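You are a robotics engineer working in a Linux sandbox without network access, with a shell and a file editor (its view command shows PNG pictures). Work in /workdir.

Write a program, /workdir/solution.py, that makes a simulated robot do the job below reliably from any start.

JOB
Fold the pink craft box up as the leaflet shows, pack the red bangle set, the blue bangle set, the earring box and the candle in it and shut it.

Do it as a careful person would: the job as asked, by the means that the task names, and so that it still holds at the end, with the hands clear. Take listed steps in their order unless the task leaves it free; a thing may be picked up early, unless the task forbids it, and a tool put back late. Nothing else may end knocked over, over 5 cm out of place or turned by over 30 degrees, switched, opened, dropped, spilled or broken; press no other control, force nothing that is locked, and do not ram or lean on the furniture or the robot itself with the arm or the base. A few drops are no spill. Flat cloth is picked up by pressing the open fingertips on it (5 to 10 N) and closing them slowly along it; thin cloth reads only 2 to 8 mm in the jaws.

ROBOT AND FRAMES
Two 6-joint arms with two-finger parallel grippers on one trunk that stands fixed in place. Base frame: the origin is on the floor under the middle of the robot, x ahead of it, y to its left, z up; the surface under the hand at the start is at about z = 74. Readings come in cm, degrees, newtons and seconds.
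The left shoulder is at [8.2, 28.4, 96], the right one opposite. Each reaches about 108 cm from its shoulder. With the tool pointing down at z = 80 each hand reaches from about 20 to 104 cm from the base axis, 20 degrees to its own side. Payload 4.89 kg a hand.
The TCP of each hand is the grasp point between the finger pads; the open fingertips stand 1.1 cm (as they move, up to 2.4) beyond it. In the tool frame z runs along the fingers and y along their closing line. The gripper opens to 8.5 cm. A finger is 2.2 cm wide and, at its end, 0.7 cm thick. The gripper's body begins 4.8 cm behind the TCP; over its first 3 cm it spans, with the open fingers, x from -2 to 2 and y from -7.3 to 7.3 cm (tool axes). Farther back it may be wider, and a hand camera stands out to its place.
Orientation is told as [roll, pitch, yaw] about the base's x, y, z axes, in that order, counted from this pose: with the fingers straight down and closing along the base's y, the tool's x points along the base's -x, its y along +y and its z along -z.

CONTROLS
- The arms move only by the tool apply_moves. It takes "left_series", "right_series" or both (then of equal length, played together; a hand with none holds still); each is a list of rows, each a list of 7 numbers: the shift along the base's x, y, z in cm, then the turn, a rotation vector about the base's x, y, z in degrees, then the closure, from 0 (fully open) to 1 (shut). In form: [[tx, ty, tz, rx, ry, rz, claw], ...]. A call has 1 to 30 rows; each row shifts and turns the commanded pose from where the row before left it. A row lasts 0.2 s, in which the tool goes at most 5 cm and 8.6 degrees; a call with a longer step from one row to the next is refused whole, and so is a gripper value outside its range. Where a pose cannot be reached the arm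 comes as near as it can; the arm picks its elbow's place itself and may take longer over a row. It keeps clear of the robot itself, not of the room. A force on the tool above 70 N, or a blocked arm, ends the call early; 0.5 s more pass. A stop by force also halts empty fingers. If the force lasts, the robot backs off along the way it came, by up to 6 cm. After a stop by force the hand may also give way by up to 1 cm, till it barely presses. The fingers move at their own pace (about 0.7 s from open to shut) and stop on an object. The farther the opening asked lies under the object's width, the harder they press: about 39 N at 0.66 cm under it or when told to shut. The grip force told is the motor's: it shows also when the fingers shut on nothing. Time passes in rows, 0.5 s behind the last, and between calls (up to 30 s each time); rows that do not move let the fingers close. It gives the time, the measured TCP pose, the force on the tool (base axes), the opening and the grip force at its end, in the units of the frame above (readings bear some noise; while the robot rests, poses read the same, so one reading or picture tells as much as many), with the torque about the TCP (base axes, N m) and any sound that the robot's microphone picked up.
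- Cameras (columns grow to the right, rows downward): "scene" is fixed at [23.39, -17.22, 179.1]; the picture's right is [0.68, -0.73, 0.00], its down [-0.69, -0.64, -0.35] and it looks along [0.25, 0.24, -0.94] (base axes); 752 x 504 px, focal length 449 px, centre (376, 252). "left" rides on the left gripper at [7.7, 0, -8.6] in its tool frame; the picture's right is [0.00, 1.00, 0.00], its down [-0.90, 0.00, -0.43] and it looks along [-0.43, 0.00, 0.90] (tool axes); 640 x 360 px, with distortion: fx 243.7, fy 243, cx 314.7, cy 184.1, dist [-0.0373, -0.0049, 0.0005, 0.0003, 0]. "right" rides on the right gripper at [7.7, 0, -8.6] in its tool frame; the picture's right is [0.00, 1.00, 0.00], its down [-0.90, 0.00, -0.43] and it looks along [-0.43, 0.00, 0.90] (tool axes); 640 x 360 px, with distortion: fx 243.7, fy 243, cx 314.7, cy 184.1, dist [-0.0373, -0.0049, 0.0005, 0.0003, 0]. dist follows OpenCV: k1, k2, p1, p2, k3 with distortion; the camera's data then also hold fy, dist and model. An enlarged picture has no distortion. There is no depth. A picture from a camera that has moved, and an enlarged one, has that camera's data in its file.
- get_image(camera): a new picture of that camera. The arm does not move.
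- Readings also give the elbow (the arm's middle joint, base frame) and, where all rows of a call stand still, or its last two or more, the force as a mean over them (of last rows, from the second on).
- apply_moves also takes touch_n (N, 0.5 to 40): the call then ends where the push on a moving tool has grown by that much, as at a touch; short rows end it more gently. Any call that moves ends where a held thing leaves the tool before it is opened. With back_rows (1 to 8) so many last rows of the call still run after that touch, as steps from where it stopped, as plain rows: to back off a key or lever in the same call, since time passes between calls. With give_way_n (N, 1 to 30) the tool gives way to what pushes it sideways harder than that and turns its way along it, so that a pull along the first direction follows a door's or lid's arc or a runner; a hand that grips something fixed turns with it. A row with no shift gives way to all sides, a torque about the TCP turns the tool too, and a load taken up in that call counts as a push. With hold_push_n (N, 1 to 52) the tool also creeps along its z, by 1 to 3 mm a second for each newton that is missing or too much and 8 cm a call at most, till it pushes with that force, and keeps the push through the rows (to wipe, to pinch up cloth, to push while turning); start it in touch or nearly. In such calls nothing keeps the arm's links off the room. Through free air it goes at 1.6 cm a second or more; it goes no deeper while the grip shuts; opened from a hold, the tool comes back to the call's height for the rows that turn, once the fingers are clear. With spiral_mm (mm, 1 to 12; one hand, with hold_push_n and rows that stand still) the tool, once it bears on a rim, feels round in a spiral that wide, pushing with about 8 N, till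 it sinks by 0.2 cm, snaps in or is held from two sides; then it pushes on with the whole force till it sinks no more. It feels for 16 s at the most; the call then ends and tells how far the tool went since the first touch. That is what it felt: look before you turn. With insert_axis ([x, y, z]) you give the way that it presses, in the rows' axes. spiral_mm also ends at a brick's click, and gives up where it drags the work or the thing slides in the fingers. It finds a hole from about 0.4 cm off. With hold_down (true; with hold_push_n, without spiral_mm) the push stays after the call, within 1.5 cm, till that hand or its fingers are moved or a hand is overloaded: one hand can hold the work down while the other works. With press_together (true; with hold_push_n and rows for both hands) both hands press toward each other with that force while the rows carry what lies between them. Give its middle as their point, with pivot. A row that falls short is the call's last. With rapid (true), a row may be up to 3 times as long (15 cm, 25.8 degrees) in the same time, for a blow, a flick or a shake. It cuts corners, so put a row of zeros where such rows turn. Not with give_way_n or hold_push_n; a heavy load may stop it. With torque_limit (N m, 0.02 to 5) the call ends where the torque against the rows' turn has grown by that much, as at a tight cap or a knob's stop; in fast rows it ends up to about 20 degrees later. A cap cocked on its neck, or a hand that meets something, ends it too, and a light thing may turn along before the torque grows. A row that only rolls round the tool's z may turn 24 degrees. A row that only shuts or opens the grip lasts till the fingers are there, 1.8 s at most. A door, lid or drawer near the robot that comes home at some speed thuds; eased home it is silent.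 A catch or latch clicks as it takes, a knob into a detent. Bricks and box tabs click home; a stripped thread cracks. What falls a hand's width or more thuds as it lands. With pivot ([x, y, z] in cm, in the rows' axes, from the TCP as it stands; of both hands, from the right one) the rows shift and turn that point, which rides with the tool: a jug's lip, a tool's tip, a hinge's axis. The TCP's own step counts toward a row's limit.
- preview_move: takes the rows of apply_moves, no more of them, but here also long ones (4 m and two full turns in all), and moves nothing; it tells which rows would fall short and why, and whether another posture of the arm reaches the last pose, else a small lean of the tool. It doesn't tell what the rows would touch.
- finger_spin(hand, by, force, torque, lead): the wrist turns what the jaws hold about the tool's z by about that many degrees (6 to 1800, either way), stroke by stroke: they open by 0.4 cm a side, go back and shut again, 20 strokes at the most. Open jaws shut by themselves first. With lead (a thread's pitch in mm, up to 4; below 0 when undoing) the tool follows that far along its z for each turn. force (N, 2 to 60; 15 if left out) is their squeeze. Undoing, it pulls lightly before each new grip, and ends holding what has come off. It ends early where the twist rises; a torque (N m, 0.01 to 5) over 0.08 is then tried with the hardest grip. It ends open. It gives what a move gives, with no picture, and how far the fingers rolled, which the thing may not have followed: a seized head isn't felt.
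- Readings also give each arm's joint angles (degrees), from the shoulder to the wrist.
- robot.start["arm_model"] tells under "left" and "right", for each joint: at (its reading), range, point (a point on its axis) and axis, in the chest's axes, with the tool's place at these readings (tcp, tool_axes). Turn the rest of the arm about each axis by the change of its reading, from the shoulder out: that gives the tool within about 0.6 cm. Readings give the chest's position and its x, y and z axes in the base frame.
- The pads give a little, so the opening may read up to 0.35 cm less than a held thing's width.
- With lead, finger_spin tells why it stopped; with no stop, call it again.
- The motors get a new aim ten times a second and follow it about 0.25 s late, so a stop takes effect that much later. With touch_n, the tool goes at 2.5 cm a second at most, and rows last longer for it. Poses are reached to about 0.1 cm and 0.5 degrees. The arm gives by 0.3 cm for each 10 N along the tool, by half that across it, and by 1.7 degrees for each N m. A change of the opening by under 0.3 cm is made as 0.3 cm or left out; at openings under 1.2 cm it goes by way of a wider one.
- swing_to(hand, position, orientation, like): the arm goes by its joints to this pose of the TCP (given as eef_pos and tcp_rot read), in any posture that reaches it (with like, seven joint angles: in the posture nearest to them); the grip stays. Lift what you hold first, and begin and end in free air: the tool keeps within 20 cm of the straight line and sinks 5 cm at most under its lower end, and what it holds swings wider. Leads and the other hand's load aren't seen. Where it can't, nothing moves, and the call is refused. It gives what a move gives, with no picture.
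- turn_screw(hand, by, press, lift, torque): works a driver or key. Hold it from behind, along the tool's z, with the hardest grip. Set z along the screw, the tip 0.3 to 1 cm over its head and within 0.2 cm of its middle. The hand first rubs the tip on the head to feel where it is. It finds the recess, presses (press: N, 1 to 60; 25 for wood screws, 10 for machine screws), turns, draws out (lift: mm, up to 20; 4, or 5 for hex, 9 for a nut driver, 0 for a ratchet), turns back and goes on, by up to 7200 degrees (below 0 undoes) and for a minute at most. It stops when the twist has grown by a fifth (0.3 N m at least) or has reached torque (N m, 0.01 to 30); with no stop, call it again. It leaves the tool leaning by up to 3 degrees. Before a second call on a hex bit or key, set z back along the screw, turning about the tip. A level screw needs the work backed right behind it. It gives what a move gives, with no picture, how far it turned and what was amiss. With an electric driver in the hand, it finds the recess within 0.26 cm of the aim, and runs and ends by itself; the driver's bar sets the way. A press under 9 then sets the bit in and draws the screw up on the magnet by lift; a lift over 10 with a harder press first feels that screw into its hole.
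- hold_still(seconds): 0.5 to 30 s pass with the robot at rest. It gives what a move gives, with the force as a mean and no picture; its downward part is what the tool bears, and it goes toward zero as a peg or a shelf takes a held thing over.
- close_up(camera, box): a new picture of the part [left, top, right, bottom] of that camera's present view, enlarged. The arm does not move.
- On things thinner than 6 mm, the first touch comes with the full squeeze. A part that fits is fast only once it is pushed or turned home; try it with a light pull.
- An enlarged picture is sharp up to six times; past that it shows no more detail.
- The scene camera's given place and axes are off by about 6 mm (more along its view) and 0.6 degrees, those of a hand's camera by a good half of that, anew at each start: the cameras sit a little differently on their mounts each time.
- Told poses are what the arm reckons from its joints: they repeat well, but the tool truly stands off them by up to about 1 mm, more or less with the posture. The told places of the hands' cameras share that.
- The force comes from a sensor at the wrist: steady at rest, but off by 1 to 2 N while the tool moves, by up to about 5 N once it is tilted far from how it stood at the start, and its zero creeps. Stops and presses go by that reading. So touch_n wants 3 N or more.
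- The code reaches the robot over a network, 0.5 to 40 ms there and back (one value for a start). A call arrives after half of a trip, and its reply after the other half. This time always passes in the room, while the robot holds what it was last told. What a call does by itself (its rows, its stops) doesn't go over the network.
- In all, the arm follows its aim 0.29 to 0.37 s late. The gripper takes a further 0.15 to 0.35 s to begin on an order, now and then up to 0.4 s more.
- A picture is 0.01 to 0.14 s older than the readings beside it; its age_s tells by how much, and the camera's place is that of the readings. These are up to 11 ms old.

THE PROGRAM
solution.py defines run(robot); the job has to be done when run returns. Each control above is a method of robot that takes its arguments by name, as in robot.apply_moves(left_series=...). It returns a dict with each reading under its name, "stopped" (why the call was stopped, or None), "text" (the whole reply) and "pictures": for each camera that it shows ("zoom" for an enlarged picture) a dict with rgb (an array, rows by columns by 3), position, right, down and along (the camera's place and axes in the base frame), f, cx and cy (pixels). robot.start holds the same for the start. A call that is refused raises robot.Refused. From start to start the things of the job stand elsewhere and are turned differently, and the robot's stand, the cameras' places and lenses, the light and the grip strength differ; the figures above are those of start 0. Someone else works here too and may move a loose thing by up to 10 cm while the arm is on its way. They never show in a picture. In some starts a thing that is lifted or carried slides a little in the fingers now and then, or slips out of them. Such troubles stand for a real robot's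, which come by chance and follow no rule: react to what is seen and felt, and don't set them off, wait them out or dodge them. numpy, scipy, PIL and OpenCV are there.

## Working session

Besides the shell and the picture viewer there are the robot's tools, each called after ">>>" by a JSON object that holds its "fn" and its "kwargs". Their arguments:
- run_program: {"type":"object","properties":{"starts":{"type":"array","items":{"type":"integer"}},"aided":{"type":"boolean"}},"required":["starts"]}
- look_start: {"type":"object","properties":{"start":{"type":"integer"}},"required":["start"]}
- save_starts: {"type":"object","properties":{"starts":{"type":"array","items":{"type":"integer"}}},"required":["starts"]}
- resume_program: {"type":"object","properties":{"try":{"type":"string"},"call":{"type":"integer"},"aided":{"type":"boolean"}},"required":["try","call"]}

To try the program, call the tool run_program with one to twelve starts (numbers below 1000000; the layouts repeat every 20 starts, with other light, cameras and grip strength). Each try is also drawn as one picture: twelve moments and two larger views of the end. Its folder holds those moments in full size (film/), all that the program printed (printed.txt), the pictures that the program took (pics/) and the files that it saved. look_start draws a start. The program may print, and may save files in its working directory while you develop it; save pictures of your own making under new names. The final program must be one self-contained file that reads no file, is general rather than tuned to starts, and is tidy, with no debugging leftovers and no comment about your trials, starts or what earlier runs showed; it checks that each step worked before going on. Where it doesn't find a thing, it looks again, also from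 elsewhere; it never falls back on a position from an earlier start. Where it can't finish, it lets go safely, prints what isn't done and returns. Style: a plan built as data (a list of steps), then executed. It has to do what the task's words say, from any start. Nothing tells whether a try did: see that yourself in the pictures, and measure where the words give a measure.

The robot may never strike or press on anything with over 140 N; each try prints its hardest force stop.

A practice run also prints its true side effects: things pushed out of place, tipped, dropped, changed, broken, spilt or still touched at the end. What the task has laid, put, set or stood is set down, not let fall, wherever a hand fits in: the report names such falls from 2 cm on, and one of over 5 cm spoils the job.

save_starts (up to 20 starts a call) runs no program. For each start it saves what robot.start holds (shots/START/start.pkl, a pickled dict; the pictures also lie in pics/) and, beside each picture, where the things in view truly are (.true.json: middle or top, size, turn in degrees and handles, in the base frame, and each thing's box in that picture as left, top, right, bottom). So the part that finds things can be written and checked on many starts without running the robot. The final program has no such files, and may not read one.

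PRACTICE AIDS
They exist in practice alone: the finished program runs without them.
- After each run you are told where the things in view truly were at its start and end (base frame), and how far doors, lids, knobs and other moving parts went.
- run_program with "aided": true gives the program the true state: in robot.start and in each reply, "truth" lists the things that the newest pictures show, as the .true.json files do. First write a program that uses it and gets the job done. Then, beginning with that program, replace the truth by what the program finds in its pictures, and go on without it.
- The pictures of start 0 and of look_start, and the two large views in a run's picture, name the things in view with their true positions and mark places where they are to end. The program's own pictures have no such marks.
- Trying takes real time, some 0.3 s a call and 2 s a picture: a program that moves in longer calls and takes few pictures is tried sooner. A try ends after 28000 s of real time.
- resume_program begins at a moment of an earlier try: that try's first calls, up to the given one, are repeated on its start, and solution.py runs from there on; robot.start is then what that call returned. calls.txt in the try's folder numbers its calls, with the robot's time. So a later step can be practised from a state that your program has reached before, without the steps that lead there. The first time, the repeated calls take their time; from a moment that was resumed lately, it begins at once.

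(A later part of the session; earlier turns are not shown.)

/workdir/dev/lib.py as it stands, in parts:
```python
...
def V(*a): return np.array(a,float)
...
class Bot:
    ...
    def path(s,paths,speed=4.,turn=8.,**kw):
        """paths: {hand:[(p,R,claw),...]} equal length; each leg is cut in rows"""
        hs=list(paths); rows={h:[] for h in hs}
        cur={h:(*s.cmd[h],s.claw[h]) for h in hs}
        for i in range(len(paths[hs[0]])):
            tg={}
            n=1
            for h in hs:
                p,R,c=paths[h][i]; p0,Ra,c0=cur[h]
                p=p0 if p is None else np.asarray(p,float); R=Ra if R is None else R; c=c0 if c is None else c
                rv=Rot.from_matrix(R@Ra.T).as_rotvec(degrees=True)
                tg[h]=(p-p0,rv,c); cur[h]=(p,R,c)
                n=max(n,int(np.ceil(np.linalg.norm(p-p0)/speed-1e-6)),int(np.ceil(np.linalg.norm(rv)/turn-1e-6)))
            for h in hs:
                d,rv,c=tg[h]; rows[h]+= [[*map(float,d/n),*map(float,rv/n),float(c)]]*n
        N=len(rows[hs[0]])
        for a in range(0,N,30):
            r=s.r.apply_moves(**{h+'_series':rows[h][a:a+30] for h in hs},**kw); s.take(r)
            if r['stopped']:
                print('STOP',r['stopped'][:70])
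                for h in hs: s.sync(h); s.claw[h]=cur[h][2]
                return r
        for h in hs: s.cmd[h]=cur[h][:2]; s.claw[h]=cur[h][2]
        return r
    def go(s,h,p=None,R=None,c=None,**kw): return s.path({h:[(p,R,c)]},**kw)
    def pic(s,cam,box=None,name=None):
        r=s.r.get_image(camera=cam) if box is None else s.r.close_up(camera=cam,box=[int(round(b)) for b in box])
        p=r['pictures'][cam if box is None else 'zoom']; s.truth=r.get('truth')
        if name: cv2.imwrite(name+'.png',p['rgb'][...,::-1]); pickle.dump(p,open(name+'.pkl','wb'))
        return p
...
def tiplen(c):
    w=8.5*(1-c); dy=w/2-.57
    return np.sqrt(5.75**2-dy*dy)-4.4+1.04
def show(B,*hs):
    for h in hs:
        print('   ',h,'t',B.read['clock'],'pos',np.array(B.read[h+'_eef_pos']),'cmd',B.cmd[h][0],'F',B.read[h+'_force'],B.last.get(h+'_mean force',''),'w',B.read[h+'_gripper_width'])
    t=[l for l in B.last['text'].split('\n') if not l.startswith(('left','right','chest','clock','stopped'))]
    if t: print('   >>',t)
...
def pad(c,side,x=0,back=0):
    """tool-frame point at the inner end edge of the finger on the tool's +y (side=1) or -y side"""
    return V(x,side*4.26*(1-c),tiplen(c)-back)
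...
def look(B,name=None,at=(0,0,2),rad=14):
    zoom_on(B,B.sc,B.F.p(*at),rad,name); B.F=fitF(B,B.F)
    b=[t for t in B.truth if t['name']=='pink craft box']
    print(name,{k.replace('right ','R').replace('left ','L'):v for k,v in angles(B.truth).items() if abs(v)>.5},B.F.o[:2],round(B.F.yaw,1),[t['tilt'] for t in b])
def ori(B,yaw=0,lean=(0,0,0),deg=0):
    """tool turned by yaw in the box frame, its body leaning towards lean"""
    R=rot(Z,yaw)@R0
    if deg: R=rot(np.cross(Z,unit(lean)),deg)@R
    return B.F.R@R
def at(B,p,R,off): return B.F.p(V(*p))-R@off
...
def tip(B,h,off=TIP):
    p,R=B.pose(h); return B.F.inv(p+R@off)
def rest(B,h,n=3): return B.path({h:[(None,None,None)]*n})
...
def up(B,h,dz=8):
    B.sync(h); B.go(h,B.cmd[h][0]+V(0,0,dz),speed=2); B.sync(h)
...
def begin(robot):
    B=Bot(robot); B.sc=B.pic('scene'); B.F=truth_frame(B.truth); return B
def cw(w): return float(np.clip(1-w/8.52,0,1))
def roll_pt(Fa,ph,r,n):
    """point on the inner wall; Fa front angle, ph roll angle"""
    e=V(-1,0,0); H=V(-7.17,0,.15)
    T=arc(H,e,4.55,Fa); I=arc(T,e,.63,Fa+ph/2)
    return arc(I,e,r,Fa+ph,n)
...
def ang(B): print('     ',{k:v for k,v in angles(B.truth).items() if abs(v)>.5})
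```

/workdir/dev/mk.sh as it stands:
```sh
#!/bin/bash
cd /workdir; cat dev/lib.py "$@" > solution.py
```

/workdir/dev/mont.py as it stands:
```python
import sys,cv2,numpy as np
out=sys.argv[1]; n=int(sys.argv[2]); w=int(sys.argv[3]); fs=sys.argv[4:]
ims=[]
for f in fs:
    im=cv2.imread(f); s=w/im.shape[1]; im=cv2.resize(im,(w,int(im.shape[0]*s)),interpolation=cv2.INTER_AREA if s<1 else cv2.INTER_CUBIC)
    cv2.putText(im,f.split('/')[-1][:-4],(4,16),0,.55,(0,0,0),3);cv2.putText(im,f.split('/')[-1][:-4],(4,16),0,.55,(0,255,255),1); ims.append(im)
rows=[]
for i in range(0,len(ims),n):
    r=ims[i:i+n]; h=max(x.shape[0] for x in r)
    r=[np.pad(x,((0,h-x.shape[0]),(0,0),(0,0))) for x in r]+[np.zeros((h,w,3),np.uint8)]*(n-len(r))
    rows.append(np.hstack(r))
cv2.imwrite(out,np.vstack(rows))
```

```bash
cd /workdir; cat runs/018_start5/printed.txt | sed -e "s/'[LR]\(back\|front\) ear': [0-9.]*,\? \?//g" | head -24
```

```text
None {'Rside': 59.7, 'Lside': 61.3, } [50.1 -9. ] 4.2 [0]
None {'Rside': 71.2, 'Lside': 71.1, } [50.12 -9.02] 4.5 [0]
STOP stopped in row 5 (left hand): the force on the tool changed by as much
    left t 156.8 pos [56.37 -8.11 76.75] cmd [56.32 -8.1  76.92] F [-8.5, 3.6, 31.2] [-6.77, 3.05, 24.84] w 0.0
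None {'Lside': 71.1, 'Rside': 71.2, } [50.14 -9.04] 4.5 [0]
STOP stopped in row 6 (right hand): the force on the tool changed by as muc
table 0.05890084598930059
    right t 164.6 pos [ 36.59 -10.15  76.12] cmd [ 36.81 -10.09  76.15] F [-7.3, -1.0, 1.5]  w 6.08
    right t 170.4 pos [39.93 -9.89 80.53] cmd [40.12 -9.83 80.26] F [-7.4, -2.6, 12.6]  w 6.16
pried {'inner wall': 2.3, 'wall top': 24.8, 'Lside': 71.0, 'Rside': 71.1} [50.38 -9.04] 4.5 [0]
    right t 178.7 pos [ 38.8  -10.01  79.08] cmd [38.82 -9.95 79.07] F [-3.9, -1.0, 2.1]  w 1.67
pried2 {'inner wall': 13.2, 'wall top': 65.3, 'front wall': 4.5, 'Lside': 71.0, 'Rside': 71.1} [50.38 -9.06] 4.5 [0]
    right t 181.7 pos [ 38.56 -10.    79.16] cmd [ 38.32 -10.01  79.06] F [3.4, -1.6, 1.0] [3.05, -1.07, 0.92] w 0.29
grip {'inner wall': 16.1, 'wall top': 66.2, 'front wall': 6.5, 'Lside': 71.0, 'Rside': 71.1} [50.38 -9.06] 4.5 [0]
    right t 183.7 pos [39.15 -9.96 81.36] cmd [39.18 -9.94 81.5 ] F [-1.6, -1.0, -3.2]  w 0.29
a30 {'inner wall': 9.3, 'back wall': 3.2, 'wall top': 54.3, 'front wall': 23.4, 'Lside': 71.0, 'Rside': 71.1} [50.42 -9.06] 4.5 [3]
    right t 185.6 pos [40.93 -9.83 83.06] cmd [40.99 -9.8  83.18] F [-2.8, 0.0, -3.1]  w 0.29
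a60 {'inner wall': 1.6, 'back wall': 2.6, 'wall top': 31.0, 'front wall': 55.7, 'Lside': 71.0, 'Rside': 71.1} [50.42 -9.06] 4.5 [2]
    right t 187.5 pos [44.89 -9.52 83.38] cmd [45.02 -9.48 83.46] F [-3.6, 1.0, -3.0]  w 0.29
a90 {'inner wall': -1.0, 'back wall': 2.2, 'wall top': 21.5, 'front wall': 88.0, 'Lside': 71.0, 'Rside': 71.1} [50.42 -9.06] 4.5 [2]
free {'back wall': 0.7, 'inner wall': 4.4, 'wall top': 32.8, 'Lside': 71.0, 'front wall': 42.7, 'Rside': 71.1, } [50.42 -9.06] 4.5 [0]
    right t 198.4 pos [39.83 -9.85 82.56] cmd [39.85 -9.89 82.61] F [-1.3, -1.8, -0.1]  w 3.76
p8 {'inner wall': 5.7, 'back wall': 0.7, 'wall top': 42.5, 'front wall': 69.8, 'Lside': 71.0, 'Rside': 71.1} [50.42 -9.06] 4.5 [0]
    right t 200.6 pos [42.85 -9.67 82.55] cmd [42.9  -9.65 82.58] F [-1.8, -1.2, 1.7]  w 3.8
```

```bash
cd /workdir && sed -n 108,135p runs/018_start5/calls.txt | awk '{printf "%s %s %s | ", $1,$2,$4} NR%6==0{print ""}'; cd runs/018_start5; python ../../dev/mont.py ../../pics/m.png 2 700 h55.png h83.png h118.png r118.png
```

```text
108 171.8 apply_moves | 109 173.0 apply_moves | 110 173.0 close_up | 111 174.2 apply_moves | 112 178.7 apply_moves | 113 178.7 close_up | 
114 179.5 apply_moves | 115 180.7 apply_moves | 116 181.7 apply_moves | 117 181.7 close_up | 118 183.7 apply_moves | 119 183.8 close_up | 
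120 185.6 apply_moves | 121 185.6 close_up | 122 187.5 apply_moves | 123 187.5 close_up | 124 189.9 apply_moves | 125 191.7 apply_moves | 
126 192.9 apply_moves | 127 193.9 apply_moves | 128 193.9 close_up | 129 195.0 apply_moves | 130 196.0 apply_moves | 131 198.4 apply_moves | 
132 198.4 close_up | 133 200.6 apply_moves | 134 200.6 close_up | 135 200.7 get_image | 
```

View /workdir/pics/m.png

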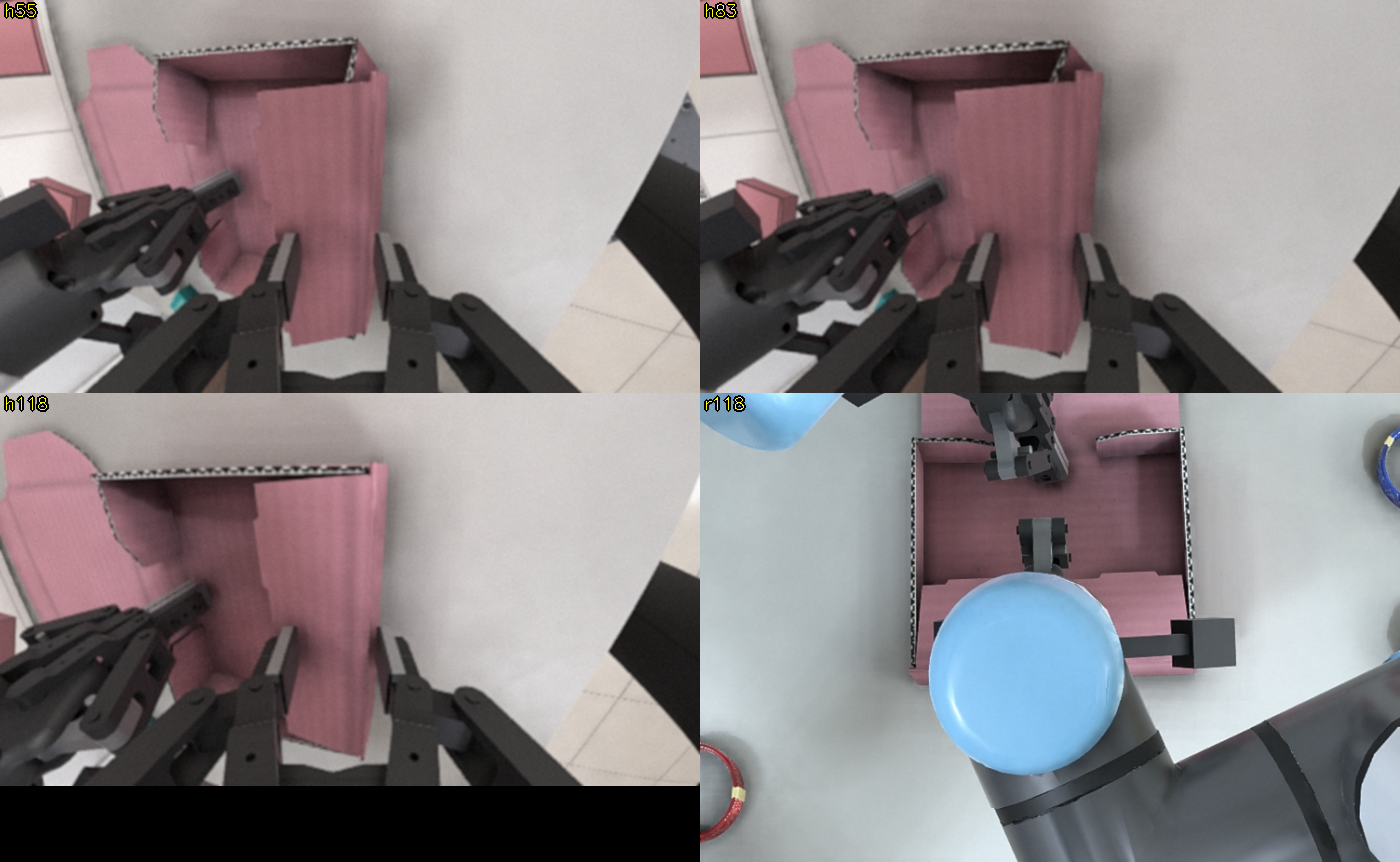

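```bash
cd /workdir && cat > dev/e8.py <<'EOF'
def run(robot):
    B=begin(robot); look(B)
    h,o='right','left'; e=(-1,0,0)
    up(B,o,6)
    R=ori(B,-180,(1,0,0),8); off=V(0,0,tiplen(0))
    B.go(o,at(B,(6.9,0,9),R,off),R,0); B.go(o,at(B,(6.9,0,5.8),R,off),speed=2)
    B.go(o,at(B,(6.9,0,4.6),R,off),speed=.4); show(B,o); B.pic(o,name='ears0'); ang(B)
    B.path({o:[(None,None,None)]*10},hold_push_n=22,hold_down=True,insert_axis=[0,0,-1]); show(B,o); B.pic(o,name='ears1'); look(B); print(tip(B,o,off))
    w=3.8; c=cw(w); R=ori(B,90,e,10); side=np.sign(B.F.R[:,0]@R[:,1]); o2=V(0,side*(w/2+.35),tiplen(c))
    B.go(h,at(B,(-14.5,0,10),R,o2),R,c); B.go(h,at(B,(-14.5,0,6.4),R,o2),speed=2)
    B.go(h,at(B,(-8,0,6.8),R,o2),speed=.8); show(B,h); look(B,'p8',at=(-5,0,2))
    P=[]
    for ph in np.arange(34,125,7.):
        R=ori(B,90,e,np.interp(ph,[20,60,90,120],[10,25,25,12])); P.append((at(B,roll_pt(90,ph,3.1,.45),R,o2),R,None))
    B.path({h:P[:4]},speed=.6); show(B,h); look(B,'r55',at=(-5,0,2)); B.pic(h,name='h55')
    B.path({h:P[4:8]},speed=.6); show(B,h); look(B,'r83',at=(-5,0,2)); B.pic(h,name='h83')
    B.path({h:P[8:]},speed=.6); show(B,h); look(B,'r118',at=(-5,0,2)); B.pic(h,name='h118')
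    for w,z,a in ((3.2,2.6,8),(2.4,2,4),(1.6,1.6,0),(.8,1.5,0)):
        c=cw(w); R=ori(B,90,e,a)
        B.go(h,at(B,(-7.32,0,z),R,pad(c,-side)),R,c,speed=.4); rest(B,h); show(B,h); B.pic(o,name=f'w{w}'); ang(B)
    B.go(h,None,None,cw(3)); rest(B,h); up(B,h,8); look(B,'end',at=(-5,0,2)); B.pic(h,name='hend')
    up(B,o,8); look(B,'end2',at=(-5,0,2))
EOF
sh dev/mk.sh dev/e8.py
cat > dev/p.sh <<'EOF'
#!/bin/bash
# print the newest run's output
cd /workdir; d=$(ls -d runs/* | tail -1); echo $d; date; cat $d/printed.txt | sed -e "s/[']//g" | tail -${1:-80}
EOF
chmod +x dev/p.sh
```

```text
(no output)
```

>>> {"fn": "resume_program", "kwargs": {"try": "runs/018_start5", "call": 127, "aided": true}}

```text
start 5: the program ran to its end; ended at 231 s after 42 calls; force stops 0; side effects: none; picture: runs/019_start5/film.png
truly, at the start (base frame, cm): pink craft box middle [49.8, -9.0, 74.1], turned -87.0 degrees; bangle set middle [35.6, 11.1, 74.9], turned -89.0 degrees; pink craft box inside top [50.0, -9.0, 74.3], turned -87.0 degrees; bangle set middle [57.1, -31.7, 74.9], turned 58.0 degrees; earring box middle [67.0, 12.1, 74.9], turned -125.0 degrees; candle middle [45.9, -32.7, 74.9], turned 6.0 degrees; pearl coil middle [60.6, -48.4, 74.5], turned 170.0 degrees; pink craft box left back ear middle [58.5, 1.9, 74.1], turned to 0.0 degrees (shut 90.0, open 0.0); pink craft box left lid wing middle [67.8, 1.4, 74.1], turned to 0.0 degrees (shut 90.0, open 0.0); pearl coil middle [54.0, -48.4, 74.5], turned 40.0 degrees; pink craft box left side middle [49.2, 1.4, 74.1], turned to 0.0 degrees (shut 90.0, open 0.0); pearl coil middle [60.6, -55.0, 74.5], turned -80.0 degrees; pearl coil middle [54.0, -55.0, 74.5], turned -150.0 degrees;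 pearl coil middle [47.4, -48.4, 74.5], turned 110.0 degrees; pink craft box right back ear middle [59.8, -18.8, 74.1], turned to 0.0 degrees (shut 90.0, open 0.0); pink craft box back wall middle [59.2, -8.5, 74.1], turned to -0.0 degrees (shut 90.0, open 0.0)
truly, at the end (base frame, cm): pink craft box middle [50.4, -9.1, 74.1], turned -85.0 degrees; bangle set middle [35.6, 11.1, 74.9], turned -89.0 degrees; pink craft box inside top [50.5, -9.0, 74.3], turned -85.0 degrees; bangle set middle [57.1, -31.7, 74.9], turned 58.0 degrees; earring box middle [67.0, 12.1, 74.9], turned -125.0 degrees; candle middle [45.9, -32.7, 74.9], turned 6.0 degrees; pink craft box inner wall middle [42.4, -9.7, 79.5], turned to 46.9 degrees (shut 90.0, open 0.0); pink craft box wall top middle [40.5, -9.9, 78.0], turned to 50.3 degrees (shut 90.0, open 0.0); pink craft box left back ear middle [56.5, -2.1, 77.1], turned to 92.5 degrees (shut 90.0, open 0.0); pink craft box right back ear middle [57.7, -14.9, 77.1], turned to 90.8 degrees (shut 90.0, open 0.0); pink craft box front wall middle [41.8, -9.8, 75.9], turned to 51.0 degrees (shut 90.0, open 0.0); pink craft box back wall middle [59.8, -8.3, 74.2], turned to 0.1 degrees (shut 90.0, open 0.0); pink craft box right front ear middle [44.0, -15.8, 77.2], turned to 89.6 degrees (shut 90.0, open 0.0); pink craft box left front ear middle [43.0, -3.5, 77.2], turned to 89.6 degrees (shut 90.0, open 0.0); pink craft box left side middle [49.6, -0.2, 76.3], turned to 71.1 degrees (shut 90.0, open 0.0); pink craft box right side middle [51.1, -17.9, 76.3], turned to 71.2 degrees (shut 90.0, open 0.0)
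truly, parts that move: pink craft box left back ear turns from 90 (shut) to 0 (open) degrees: 0 at the start, 0 to 92.5 on the way, 92.5 at the end; pink craft box left lid wing turns from 90 (shut) to 0 (open) degrees: 0 at the start, 0 to 0 on the way, 0 at the end; pink craft box left side turns from 90 (shut) to 0 (open) degrees: 0 at the start, 0 to 92 on the way, 71.1 at the end; pink craft box right back ear turns from 90 (shut) to 0 (open) degrees: 0 at the start, 0 to 91.1 on the way, 90.8 at the end; pink craft box back wall turns from 90 (shut) to 0 (open) degrees: -0 at the start, -0.1 to 3.2 on the way, 0.1 at the end; pink craft box right side turns from 90 (shut) to 0 (open) degrees: 59.7 at the start, 59.7 to 92.1 on the way, 71.2 at the end; pink craft box right front ear turns from 90 (shut) to 0 (open) degrees: 90.5 at the start, 89.6 to 91.5 on the way, 89.6 at the end; pink craft box left front ear turns from 90 (shut) to 0 (open) degrees: 90.3 at the start, 89.6 to 91.6 on the way, 89.6 at the end
92.0} [50.4  -9.06] 4.7 [0]
    right t 211.0 pos [42.91 -9.73 82.55] cmd [42.88 -9.68 82.58] F [-0.7, -1.2, 0.8]  w 3.8
r55 {'inner wall': 7.0, 'wall top': 48.3, 'back wall': 0.6, 'Rback ear': 88.8, 'Lback ear': 90.8, 'front wall': 85.7, 'Rfront ear': 90.5, 'Lfront ear': 90.3, 'Rside': 92.0, 'Lside': 92.0} [50.4  -9.06] 4.7 [0]
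    right t 212.5 pos [43.76 -9.62 81.13] cmd [43.71 -9.61 81.07] F [-0.1, -1.7, 3.2]  w 3.84
r83 {'wall top': 65.2, 'inner wall': 11.2, 'back wall': 0.6, 'front wall': 87.1, 'Rback ear': 88.6, 'Lback ear': 90.7, 'Rfront ear': 90.5, 'Lfront ear': 90.3, 'Rside': 92.1, 'Lside': 92.0} [50.4  -9.06] 4.7 [0]
    right t 214.2 pos [44.13 -9.58 79.78] cmd [44.05 -9.58 79.64] F [0.6, -2.5, 4.3]  w 3.84
r118 {'wall top': 81.2, 'inner wall': 28.3, 'front wall': 87.3, 'back wall': 0.6, 'Rback ear': 88.6, 'Lback ear': 90.7, 'Rfront ear': 90.5, 'Lfront ear': 90.3, 'Rside': 91.8, 'Lside': 91.7} [50.4  -9.06] 4.7 [0]
    right t 216.5 pos [44.29 -9.58 79.29] cmd [44.37 -9.56 79.1 ] F [-3.0, -0.6, 6.1] [-2.98, -0.93, 6.78] w 3.19
      {'wall top': 83.5, 'inner wall': 42.3, 'front wall': 87.4, 'back wall': 0.6, 'right back ear': 88.6, 'left back ear': 90.7, 'right front ear': 90.5, 'left front ear': 90.3, 'right side': 91.8, 'left side': 91.7}
    right t 219.5 pos [44.13 -9.56 78.5 ] cmd [44.13 -9.58 78.43] F [-1.8, -0.6, 1.9] [-1.46, -0.65, 2.1] w 2.39
      {'wall top': 86.8, 'inner wall': 62.5, 'front wall': 88.3, 'right back ear': 88.6, 'left front ear': 89.6, 'left back ear': 90.8, 'left side': 91.7, 'right side': 91.8}
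    right t 222.7 pos [43.95 -9.57 78.33] cmd [43.9  -9.59 77.99] F [-2.1, -2.2, 9.7] [-2.24, -2.14, 9.99] w 1.81
      {'wall top': 87.4, 'inner wall': 75.6, 'front wall': 88.5, 'right back ear': 88.8, 'left front ear': 89.6, 'left back ear': 90.9, 'left side': 91.7, 'right side': 91.8}
    right t 225.5 pos [43.85 -9.58 78.34] cmd [43.5  -9.63 77.89] F [4.6, 0.9, 10.0] [5.0, 0.96, 10.11] w 1.6
      {'wall top': 81.1, 'inner wall': 85.5, 'front wall': 88.5, 'right back ear': 88.8, 'left front ear': 89.6, 'left back ear': 90.9, 'left side': 91.7, 'right side': 91.8}
end {'back wall': 0.7, 'Rback ear': 88.6, 'Lback ear': 90.5, 'wall top': 77.5, 'inner wall': 48.6, 'front wall': 88.4, 'Rside': 91.8, 'Lfront ear': 89.6, 'Lside': 91.7} [50.36 -9.08] 4.7 [0]
end2 {'inner wall': 46.9, 'wall top': 50.3, 'Lback ear': 92.5, 'Rback ear': 90.8, 'front wall': 51.0, 'Lfront ear': 89.6, 'Lside': 71.1, 'Rside': 71.2} [50.36 -9.06] 4.5 [0]
```

```bash
cd /workdir && dev/p.sh | head -16
```

```text
runs/019_start5
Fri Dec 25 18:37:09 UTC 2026
None {back wall: 0.7, Lback ear: 92.4, inner wall: 4.4, Rback ear: 91.0, wall top: 32.8, Lside: 71.0, front wall: 42.7, Rside: 71.1, Lfront ear: 90.3, Rfront ear: 90.5} [50.42 -9.06] 4.5 [0]
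    left t 201.5 pos [57.35 -8.56 79.85] cmd [57.45 -8.51 79.65] F [-0.2, -0.2, 4.3]  w 8.61
      {inner wall: 4.4, right back ear: 90.5, left back ear: 91.9, wall top: 32.8, front wall: 42.6, right side: 74.8, left side: 74.8, right front ear: 90.5, left front ear: 90.3}
    left t 204.2 pos [57.56 -8.68 78.04] cmd [57.45 -8.51 79.65] F [-0.4, -0.1, 21.0] [-0.45, 0.43, 12.67] w 8.8
None {Rback ear: 87.4, Lback ear: 89.8, inner wall: 4.4, wall top: 32.8, Rside: 92.0, Lside: 92.0, front wall: 42.6, Lfront ear: 90.3} [50.4  -9.06] 4.7 [0]
[ 7.02 -0.23  2.99]
    right t 208.8 pos [39.86 -9.93 82.57] cmd [39.83 -9.93 82.61] F [-1.6, -0.2, 0.0]  w 3.76
p8 {inner wall: 5.4, wall top: 41.7, Rback ear: 87.9, Lback ear: 90.2, front wall: 70.4, Lfront ear: 90.3, Rfront ear: 90.5, Rside: 92.1, Lside: 92.0} [50.4  -9.06] 4.7 [0]
    right t 211.0 pos [42.91 -9.73 82.55] cmd [42.88 -9.68 82.58] F [-0.7, -1.2, 0.8]  w 3.8
r55 {inner wall: 7.0, wall top: 48.3, back wall: 0.6, Rback ear: 88.8, Lback ear: 90.8, front wall: 85.7, Rfront ear: 90.5, Lfront ear: 90.3, Rside: 92.0, Lside: 92.0} [50.4  -9.06] 4.7 [0]
    right t 212.5 pos [43.76 -9.62 81.13] cmd [43.71 -9.61 81.07] F [-0.1, -1.7, 3.2]  w 3.84
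r83 {wall top: 65.2, inner wall: 11.2, back wall: 0.6, front wall: 87.1, Rback ear: 88.6, Lback ear: 90.7, Rfront ear: 90.5, Lfront ear: 90.3, Rside: 92.1, Lside: 92.0} [50.4  -9.06] 4.7 [0]
    right t 214.2 pos [44.13 -9.58 79.78] cmd [44.05 -9.58 79.64] F [0.6, -2.5, 4.3]  w 3.84
r118 {wall top: 81.2, inner wall: 28.3, front wall: 87.3, back wall: 0.6, Rback ear: 88.6, Lback ear: 90.7, Rfront ear: 90.5, Lfront ear: 90.3, Rside: 91.8, Lside: 91.7} [50.4  -9.06] 4.7 [0]
```

```bash
cd /workdir/runs/019_start5; python ../../dev/mont.py ../../pics/m.png 2 750 ears1.png w2.4.png w1.6.png w0.8.png; grep -n "" calls.txt | sed -n 128,170p | awk '{printf "%s %s %s | ", $1,$2,$4} NR%6==0{print ""}'
```

```text
128:128 193.9 get_image | 129:129 194.0 close_up | 130:130 195.4 apply_moves | 131:131 198.5 apply_moves | 132:132 200.3 apply_moves | 133:133 201.5 apply_moves | 
134:134 201.5 get_image | 135:135 204.2 apply_moves | 136:136 204.2 get_image | 137:137 204.2 close_up | 138:138 205.2 apply_moves | 139:139 206.4 apply_moves | 
140:140 208.8 apply_moves | 141:141 208.8 close_up | 142:142 211.0 apply_moves | 143:143 211.1 close_up | 144:144 211.1 get_image | 145:145 212.5 apply_moves | 
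146:146 212.6 close_up | 147:147 212.6 get_image | 148:148 214.2 apply_moves | 149:149 214.2 close_up | 150:150 214.3 get_image | 151:151 215.3 apply_moves | 
152:152 216.5 apply_moves | 153:153 216.6 get_image | 154:154 218.3 apply_moves | 155:155 219.5 apply_moves | 156:156 219.5 get_image | 157:157 221.5 apply_moves | 
158:158 222.7 apply_moves | 159:159 222.7 get_image | 160:160 224.3 apply_moves | 161:161 225.5 apply_moves | 162:162 225.5 get_image | 163:163 227.1 apply_moves | 
164:164 228.3 apply_moves | 165:165 229.7 apply_moves | 166:166 229.7 close_up | 167:167 229.8 get_image | 168:168 231.2 apply_moves | 169:169 231.2 close_up | 
```

View /workdir/pics/m.png

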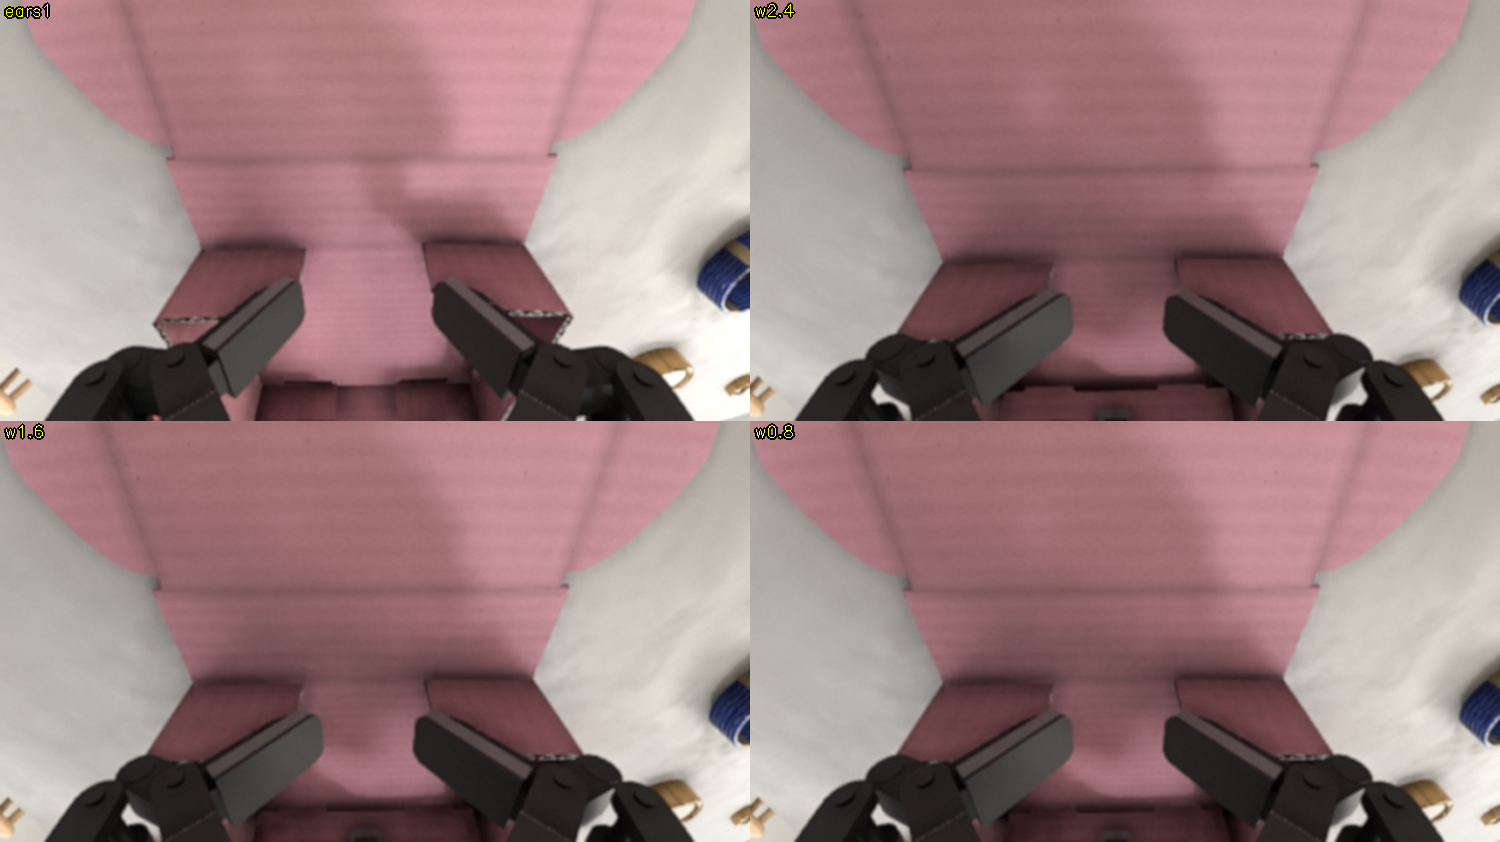

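```bash
cd /workdir && cat > dev/e9.py <<'EOF'
def run(robot):
    B=begin(robot); look(B)
    h,o='right','left'; e=(-1,0,0)
    R=ori(B,90,e,10); side=np.sign(B.F.R[:,0]@R[:,1])
    def pose(w,a,z=1.9):
        c=cw(w); R=ori(B,90,e,a); back=(4.7-z) if a<0 else 0
        return at(B,(-7.32,0,z+back),R,pad(c,-side,back=back)),R,c
    B.go(h,*pose(2.6,-3),speed=.4); 
    B.go(h,*pose(2.2,-10),speed=.4); rest(B,h); show(B,h); B.pic(o); ang(B)
    B.go(h,*pose(1.3,-10)[:2],cw(.5),speed=.4); rest(B,h); show(B,h); B.pic(o); ang(B); print(B.read[h+'_finger_force'])
    for a,w in ((-6,1.2),(-2,1.),(2,1)):
        B.go(h,*pose(w,a)[:2],cw(.2),turn=2); rest(B,h); show(B,h); B.pic(o); ang(B); print(B.read[h+'_finger_force'])
    B.go(h,None,None,cw(3)); rest(B,h); up(B,h,8); look(B,'end',at=(-5,0,2)); B.pic(h,name='hend')
    up(B,o,8); look(B,'end2',at=(-5,0,2))
EOF
sh dev/mk.sh dev/e9.py
```

```text
(no output)
```

>>> {"fn": "resume_program", "kwargs": {"try": "runs/019_start5", "call": 155, "aided": true}}

```text
start 5: the program ran to its end; ended at 241 s after 25 calls; force stops 0; side effects: none; picture: runs/020_start5/film.png
truly, at the start (base frame, cm): pink craft box middle [49.8, -9.0, 74.1], turned -87.0 degrees; bangle set middle [35.6, 11.1, 74.9], turned -89.0 degrees; pink craft box inside top [50.0, -9.0, 74.3], turned -87.0 degrees; bangle set middle [57.1, -31.7, 74.9], turned 58.0 degrees; earring box middle [67.0, 12.1, 74.9], turned -125.0 degrees; candle middle [45.9, -32.7, 74.9], turned 6.0 degrees; pearl coil middle [60.6, -48.4, 74.5], turned 170.0 degrees; pink craft box left back ear middle [58.5, 1.9, 74.1], turned to 0.0 degrees (shut 90.0, open 0.0); pink craft box left lid wing middle [67.8, 1.4, 74.1], turned to 0.0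 degrees (shut 90.0, open 0.0); pearl coil middle [54.0, -48.4, 74.5], turned 40.0 degrees; pink craft box left side middle [49.2, 1.4, 74.1], turned to 0.0 degrees (shut 90.0, open 0.0); pearl coil middle [60.6, -55.0, 74.5], turned -80.0 degrees; pearl coil middle [54.0, -55.0, 74.5], turned -150.0 degrees; pearl coil middle [47.4, -48.4, 74.5], turned 110.0 degrees; pink craft box right back ear middle [59.8, -18.8, 74.1], turned to 0.0 degrees (shut 90.0, open 0.0); pink craft box back wall middle [59.2, -8.5, 74.1], turned to -0.0 degrees (shut 90.0, open 0.0)
truly, at the end (base frame, cm): pink craft box middle [50.7, -9.0, 74.1], turned -86.0 degrees; bangle set middle [35.6, 11.1, 74.9], turned -89.0 degrees; pink craft box inside top [50.8, -9.0, 74.3], turned -86.0 degrees; bangle set middle [57.1, -31.7, 74.9], turned 58.0 degrees; earring box middle [67.0, 12.1, 74.9], turned -125.0 degrees; candle middle [45.9, -32.7, 74.9], turned 6.0 degrees; pink craft box inner wall middle [42.8, -9.6, 79.1], turned to 61.8 degrees (shut 90.0, open 0.0); pink craft box wall top middle [40.7, -9.8, 78.0], turned to 45.8 degrees (shut 90.0, open 0.0); pink craft box left back ear middle [56.9, -2.2, 77.0], turned to 92.7 degrees (shut 90.0, open 0.0); pink craft box right back ear middle [57.9, -14.7, 77.0], turned to 91.3 degrees (shut 90.0, open 0.0); pink craft box back wall middle [60.1, -8.3, 74.2], turned to 0.1 degrees (shut 90.0, open 0.0); pink craft box front wall middle [42.1, -9.7, 75.9], turned to 50.7 degrees (shut 90.0, open 0.0); pink craft box right front ear middle [44.3, -15.5, 77.1], turned to 89.8 degrees (shut 90.0, open 0.0); pink craft box left front ear middle [43.4, -3.6, 77.1], turned to 89.7 degrees (shut 90.0, open 0.0); pink craft box left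 side middle [50.0, -0.3, 76.3], turned to 74.8 degrees (shut 90.0, open 0.0); pink craft box right side middle [51.3, -17.7, 76.3], turned to 74.8 degrees (shut 90.0, open 0.0)
truly, parts that move: pink craft box left back ear turns from 90 (shut) to 0 (open) degrees: 0 at the start, 0 to 94.7 on the way, 92.7 at the end; pink craft box left lid wing turns from 90 (shut) to 0 (open) degrees: 0 at the start, 0 to 0 on the way, 0 at the end; pink craft box left side turns from 90 (shut) to 0 (open) degrees: 0 at the start, 0 to 92 on the way, 74.8 at the end; pink craft box right back ear turns from 90 (shut) to 0 (open) degrees: 0 at the start, 0 to 92.3 on the way, 91.3 at the end; pink craft box back wall turns from 90 (shut) to 0 (open) degrees: -0 at the start, -0 to 0.7 on the way, 0.1 at the end; pink craft box inner wall turns from 90 (shut) to 0 (open) degrees: 4.4 at the start, 4.4 to 113.9 on the way, 61.8 at the end; pink craft box wall top turns from 90 (shut) to 0 (open) degrees: 32.8 at the start, 32.7 to 87.7 on the way, 45.8 at the end; pink craft box front wall turns from 90 (shut) to 0 (open) degrees: 42.7 at the start, 42.6 to 90.6 on the way, 50.7 at the end
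None {'wall top': 86.8, 'inner wall': 62.5, 'front wall': 88.3, 'Rback ear': 88.6, 'Lfront ear': 89.6, 'Rfront ear': 89.6, 'Lback ear': 90.8, 'Lside': 91.7, 'Rside': 91.8} [50.44 -9.06] 4.5 [0]
STOP stopped in row 1 (right hand): the held thing left the tool; the comma
    right t 224.2 pos [44.29 -9.57 78.15] cmd [44.29 -9.57 78.13] F [1.1, -0.5, 0.0] [1.03, -0.55, 0.41] w 2.28
      {'wall top': 80.3, 'inner wall': 80.9, 'front wall': 90.5, 'right back ear': 88.9, 'right front ear': 90.5, 'left front ear': 90.3, 'left back ear': 91.0, 'right side': 91.8, 'left side': 91.7}
    right t 227.3 pos [43.98 -9.56 78.23] cmd [43.71 -9.59 78.18] F [-7.7, -0.6, 3.4] [-7.84, -0.7, 3.44] w 1.2
      {'wall top': 68.7, 'inner wall': 111.2, 'front wall': 90.6, 'right back ear': 90.9, 'right front ear': 90.0, 'left front ear': 90.0, 'left back ear': 93.2, 'right side': 91.8, 'left side': 91.7}
13.6
    right t 229.5 pos [43.95 -9.55 78.28] cmd [43.69 -9.59 78.23] F [-8.5, -0.6, 4.7] [-8.5, -0.48, 4.69] w 1.01
      {'wall top': 68.1, 'inner wall': 111.8, 'front wall': 90.6, 'right back ear': 91.8, 'right front ear': 90.0, 'left front ear': 90.0, 'left back ear': 94.2, 'right side': 91.8, 'left side': 91.7}
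25.9
    right t 231.7 pos [43.88 -9.57 78.23] cmd [43.63 -9.6  78.27] F [-6.0, -0.4, 1.6] [-5.51, -0.36, 1.47] w 0.91
      {'wall top': 67.6, 'inner wall': 112.4, 'front wall': 90.4, 'right back ear': 92.0, 'right front ear': 89.8, 'left front ear': 89.8, 'left back ear': 94.4, 'right side': 92.0, 'left side': 91.8}
23.9
    right t 233.9 pos [43.8  -9.55 78.25] cmd [43.56 -9.6  78.31] F [-5.3, -1.5, 3.1] [-4.6, -0.38, 2.26] w 1.04
      {'wall top': 64.9, 'inner wall': 113.9, 'front wall': 90.1, 'right back ear': 92.1, 'right front ear': 89.8, 'left front ear': 89.7, 'left back ear': 94.5, 'right side': 92.0, 'left side': 92.0}
26.5
end {'Rback ear': 92.3, 'Lback ear': 94.6, 'inner wall': 66.9, 'wall top': 50.0, 'front wall': 52.3, 'Rside': 92.0, 'Lside': 92.0, 'Rfront ear': 89.8, 'Lfront ear': 89.7} [50.66 -9.02] 4.5 [0]
end2 {'inner wall': 61.8, 'wall top': 45.8, 'Lback ear': 92.7, 'Rback ear': 91.3, 'front wall': 50.7, 'Rfront ear': 89.8, 'Lfront ear': 89.7, 'Lside': 74.8, 'Rside': 74.8} [50.66 -8.98] 4.5 [0]
```

```bash
cd /workdir && dev/p.sh | head -10
```

```text
runs/020_start5
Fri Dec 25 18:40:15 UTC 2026
None {wall top: 86.8, inner wall: 62.5, front wall: 88.3, Rback ear: 88.6, Lfront ear: 89.6, Rfront ear: 89.6, Lback ear: 90.8, Lside: 91.7, Rside: 91.8} [50.44 -9.06] 4.5 [0]
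STOP stopped in row 1 (right hand): the held thing left the tool; the comma
    right t 224.2 pos [44.29 -9.57 78.15] cmd [44.29 -9.57 78.13] F [1.1, -0.5, 0.0] [1.03, -0.55, 0.41] w 2.28
      {wall top: 80.3, inner wall: 80.9, front wall: 90.5, right back ear: 88.9, right front ear: 90.5, left front ear: 90.3, left back ear: 91.0, right side: 91.8, left side: 91.7}
    right t 227.3 pos [43.98 -9.56 78.23] cmd [43.71 -9.59 78.18] F [-7.7, -0.6, 3.4] [-7.84, -0.7, 3.44] w 1.2
      {wall top: 68.7, inner wall: 111.2, front wall: 90.6, right back ear: 90.9, right front ear: 90.0, left front ear: 90.0, left back ear: 93.2, right side: 91.8, left side: 91.7}
13.6
    right t 229.5 pos [43.95 -9.55 78.28] cmd [43.69 -9.59 78.23] F [-8.5, -0.6, 4.7] [-8.5, -0.48, 4.69] w 1.01
```

```bash
cd /workdir && sed -i "s/print('STOP',r\['stopped'\]\[:70\])/print('STOP',r['stopped'][:70] if 'changed by as' in r['stopped'] else r['stopped'])/" dev/lib.py && cat > dev/e9.py <<'EOF'
def run(robot):
    B=begin(robot); look(B)
    h,o='right','left'; e=(-1,0,0)
    R=ori(B,90,e,10); side=np.sign(B.F.R[:,0]@R[:,1])
    def pose(w,a,z=2.1):
        c=cw(w); R=ori(B,90,e,a); back=(4.7-z) if a<0 else 0
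        return at(B,(-7.32,0,z+back),R,pad(c,-side,back=back)),R,c
    B.go(h,*pose(2.3,-3),speed=.4); show(B,h)
    B.go(h,*pose(2.2,-8),speed=.4); rest(B,h); show(B,h); B.pic(o); ang(B)
    B.go(h,*pose(1.3,-8)[:2],cw(.5),speed=.4); rest(B,h); show(B,h); B.pic(o); ang(B); print(B.read[h+'_finger_force'])
    for i in range(3):
        B.go(h,B.cmd[h][0]-.4*Z,speed=.2); rest(B,h); show(B,h); B.pic(o); ang(B); print(B.read[h+'_finger_force'])
    print(B.last['text'])
    B.go(h,None,None,cw(3)); rest(B,h); up(B,h,8); look(B,'end',at=(-5,0,2)); B.pic(h,name='hend')
    up(B,o,8); look(B,'end2',at=(-5,0,2))
EOF
sh dev/mk.sh dev/e9.py
```

```text
(no output)
```

>>> {"fn": "resume_program", "kwargs": {"try": "runs/019_start5", "call": 155, "aided": true}}

```text
start 5: the program ran to its end; ended at 241 s after 25 calls; force stops 0; side effects: none; picture: runs/021_start5/film.png
truly, at the start (base frame, cm): pink craft box middle [49.8, -9.0, 74.1], turned -87.0 degrees; bangle set middle [35.6, 11.1, 74.9], turned -89.0 degrees; pink craft box inside top [50.0, -9.0, 74.3], turned -87.0 degrees; bangle set middle [57.1, -31.7, 74.9], turned 58.0 degrees; earring box middle [67.0, 12.1, 74.9], turned -125.0 degrees; candle middle [45.9, -32.7, 74.9], turned 6.0 degrees; pearl coil middle [60.6, -48.4, 74.5], turned 170.0 degrees; pink craft box left back ear middle [58.5, 1.9, 74.1], turned to 0.0 degrees (shut 90.0, open 0.0); pink craft box left lid wing middle [67.8, 1.4, 74.1], turned to 0.0 degrees (shut 90.0, open 0.0); pearl coil middle [54.0, -48.4, 74.5], turned 40.0 degrees; pink craft box left side middle [49.2, 1.4, 74.1], turned to 0.0 degrees (shut 90.0, open 0.0); pearl coil middle [60.6, -55.0, 74.5], turned -80.0 degrees; pearl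 coil middle [54.0, -55.0, 74.5], turned -150.0 degrees; pearl coil middle [47.4, -48.4, 74.5], turned 110.0 degrees; pink craft box right back ear middle [59.8, -18.8, 74.1], turned to 0.0 degrees (shut 90.0, open 0.0); pink craft box back wall middle [59.2, -8.5, 74.1], turned to -0.0 degrees (shut 90.0, open 0.0)
truly, at the end (base frame, cm): pink craft box middle [50.3, -9.1, 74.1], turned -86.0 degrees; bangle set middle [35.6, 11.1, 74.9], turned -89.0 degrees; pink craft box inside top [50.5, -9.0, 74.3], turned -86.0 degrees; bangle set middle [57.1, -31.7, 74.9], turned 58.0 degrees; earring box middle [67.0, 12.1, 74.9], turned -125.0 degrees; candle middle [45.9, -32.7, 74.9], turned 6.0 degrees; pink craft box wall top middle [43.5, -9.6, 78.8], turned to 69.7 degrees (shut 90.0, open 0.0); pink craft box inner wall middle [43.9, -9.6, 76.7], turned to 108.7 degrees (shut 90.0, open 0.0); pink craft box front wall middle [43.2, -9.6, 76.4], turned to 89.8 degrees (shut 90.0, open 0.0); pink craft box left back ear middle [56.6, -2.9, 76.4], turned to 92.4 degrees (shut 90.0, open 0.0); pink craft box right back ear middle [57.6, -14.1, 76.4], turned to 90.0 degrees (shut 90.0, open 0.0); pink craft box back wall middle [59.7, -8.3, 74.1], turned to 0.0 degrees (shut 90.0, open 0.0); pink craft box right front ear middle [43.9, -14.9, 76.4], turned to 89.6 degrees (shut 90.0, open 0.0); pink craft box left front ear middle [43.1, -4.3, 76.4], turned to 89.6 degrees (shut 90.0, open 0.0); pink craft box left side middle [49.7, -0.9, 76.4], turned to 89.3 degrees (shut 90.0, open 0.0); pink craft box right side middle [51.0, -17.2, 76.4], turned to 89.9 degrees (shut 90.0, open 0.0)
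truly, parts that move: pink craft box left back ear turns from 90 (shut) to 0 (open) degrees: 0 at the start, 0 to 92.4 on the way, 92.4 at the end; pink craft box left lid wing turns from 90 (shut) to 0 (open) degrees: 0 at the start, 0 to 0 on the way, 0 at the end; pink craft box left side turns from 90 (shut) to 0 (open) degrees: 0 at the start, 0 to 91.8 on the way, 89.3 at the end; pink craft box right back ear turns from 90 (shut) to 0 (open) degrees: 0 at the start, 0 to 90 on the way, 90 at the end; pink craft box back wall turns from 90 (shut) to 0 (open) degrees: -0 at the start, -0 to 0.9 on the way, 0 at the end; pink craft box wall top turns from 90 (shut) to 0 (open) degrees: 86.8 at the start, 68.6 to 87.2 on the way, 69.7 at the end; pink craft box inner wall turns from 90 (shut) to 0 (open) degrees: 62.5 at the start, 62.5 to 111.4 on the way, 108.7 at the end; pink craft box front wall turns from 90 (shut) to 0 (open) degrees: 88.3 at the start, 88.3 to 90.6 on the way, 89.8 at the end
1.16
      {'wall top': 68.6, 'inner wall': 111.4, 'front wall': 90.5, 'back wall': 0.9, 'right back ear': 88.4, 'left front ear': 90.0, 'right front ear': 90.0, 'left back ear': 90.7, 'left side': 91.7, 'right side': 91.8}
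22.3
    right t 229.6 pos [43.74 -9.54 78.42] cmd [43.75 -9.58 78.  ] F [-3.2, 0.3, 9.2] [-3.48, 0.46, 9.41] w 1.16
      {'wall top': 69.1, 'inner wall': 110.9, 'front wall': 90.6, 'back wall': 0.8, 'right back ear': 88.6, 'left front ear': 90.0, 'right front ear': 90.0, 'left back ear': 90.9, 'left side': 91.7, 'right side': 91.9}
22.9
    right t 231.8 pos [43.75 -9.54 78.42] cmd [43.75 -9.58 77.6 ] F [-5.7, -1.2, 21.0] [-5.7, -1.2, 21.1] w 1.16
      {'wall top': 69.3, 'inner wall': 110.7, 'front wall': 90.6, 'back wall': 0.7, 'right back ear': 88.6, 'left front ear': 90.0, 'right front ear': 90.0, 'left back ear': 90.9, 'left side': 91.7, 'right side': 91.9}
23.2
    right t 234.0 pos [43.75 -9.53 78.39] cmd [43.75 -9.58 77.2 ] F [-8.2, -2.4, 31.5] [-8.25, -2.56, 31.63] w 1.16
      {'wall top': 70.7, 'inner wall': 109.4, 'front wall': 90.6, 'right back ear': 89.3, 'left front ear': 90.0, 'right front ear': 90.0, 'left back ear': 91.7, 'left side': 91.8, 'right side': 91.9}
23.2
clock: 234.0
left_eef_pos: [57.54, -8.69, 77.04]
left_tcp_rot: [1.0, -7.8, -175.6]
left_force: [0.0, 0.5, 21.5]
left_mean force: [0.19, 0.51, 21.66]
left_still pressing with: 22
left_ft_torque: [-0.43, -0.01, 0.05]
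left_gripper_width: 8.8
left_finger_force: 0.1
left_joint angles: [31.9, 47.3, 0.0, 78.4, 120.0, 84.5, -143.9]
left_elbow: [32.09, 24.89, 124.8]
right_eef_pos: [43.75, -9.53, 78.39]
right_tcp_rot: [6.9, 0.0, 94.5]
right_force: [-8.2, -2.4, 31.5]
right_mean force: [-8.25, -2.56, 31.63]
right_ft_torque: [0.06, -0.51, -0.03]
right_gripper_width: 1.16
right_finger_force: 23.2
right_joint angles: [23.8, 23.7, 0.0, 119.5, 136.7, 87.7, -70.8]
right_elbow: [21.41, -34.5, 134.9]
right joints allow a turn about the tool's z of: [240.0, -100.0]
chest position: [-0.09, 0.01, 96.0]
chest axes: [[1.0, 0.0, 0.0011], [0.0, 1.0, -0.0001], [-0.0011, 0.0001, 1.0]]
end {'back wall': 0.8, 'Rback ear': 89.4, 'Lback ear': 91.6, 'wall top': 70.9, 'inner wall': 107.7, 'front wall': 90.3, 'Rfront ear': 90.0, 'Lfront ear': 90.0, 'Rside': 91.9, 'Lside': 91.7} [50.4  -9.04] 4.3 [0]
end2 {'wall top': 69.7, 'inner wall': 108.7, 'front wall': 89.8, 'Lback ear': 92.4, 'Rback ear': 90.0, 'Rfront ear': 89.6, 'Lfront ear': 89.6, 'Lside': 89.3, 'Rside': 89.9} [50.34 -9.06] 4.5 [0]
```

```bash
cd /workdir && dev/p.sh | head -22
```

```text
runs/021_start5
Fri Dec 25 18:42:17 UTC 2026
None {wall top: 86.8, inner wall: 62.5, front wall: 88.3, Rback ear: 88.6, Lback ear: 90.8, Lside: 91.7, Rside: 91.8} [50.44 -9.06] 4.5 [0]
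    right t 221.1 pos [44.26 -9.58 78.37] cmd [44.27 -9.54 78.4 ] F [-2.5, -0.5, 1.3]  w 2.39
STOP stopped in row 1 (right hand): the held thing left the tool; the commanded pose is now the measured one
    right t 224.6 pos [44.33 -9.55 78.37] cmd [44.33 -9.55 78.35] F [1.8, -0.2, -1.2] [1.72, -0.37, -1.33] w 2.32
      {wall top: 79.3, inner wall: 80.4, front wall: 90.5, back wall: 0.6, right back ear: 88.5, left back ear: 90.7, left side: 91.7, right side: 91.8}
    right t 227.3 pos [43.79 -9.54 78.58] cmd [43.75 -9.58 78.4 ] F [-0.5, -1.7, 3.0] [-0.83, -1.54, 2.75] w 1.16
      {wall top: 68.6, inner wall: 111.4, front wall: 90.5, back wall: 0.9, right back ear: 88.4, left front ear: 90.0, right front ear: 90.0, left back ear: 90.7, left side: 91.7, right side: 91.8}
22.3
    right t 229.6 pos [43.74 -9.54 78.42] cmd [43.75 -9.58 78.  ] F [-3.2, 0.3, 9.2] [-3.48, 0.46, 9.41] w 1.16
      {wall top: 69.1, inner wall: 110.9, front wall: 90.6, back wall: 0.8, right back ear: 88.6, left front ear: 90.0, right front ear: 90.0, left back ear: 90.9, left side: 91.7, right side: 91.9}
22.9
    right t 231.8 pos [43.75 -9.54 78.42] cmd [43.75 -9.58 77.6 ] F [-5.7, -1.2, 21.0] [-5.7, -1.2, 21.1] w 1.16
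      {wall top: 69.3, inner wall: 110.7, front wall: 90.6, back wall: 0.7, right back ear: 88.6, left front ear: 90.0, right front ear: 90.0, left back ear: 90.9, left side: 91.7, right side: 91.9}
23.2
    right t 234.0 pos [43.75 -9.53 78.39] cmd [43.75 -9.58 77.2 ] F [-8.2, -2.4, 31.5] [-8.25, -2.56, 31.63] w 1.16
      {wall top: 70.7, inner wall: 109.4, front wall: 90.6, right back ear: 89.3, left front ear: 90.0, right front ear: 90.0, left back ear: 91.7, left side: 91.8, right side: 91.9}
23.2
clock: 234.0
left_eef_pos: [57.54, -8.69, 77.04]
left_tcp_rot: [1.0, -7.8, -175.6]
```

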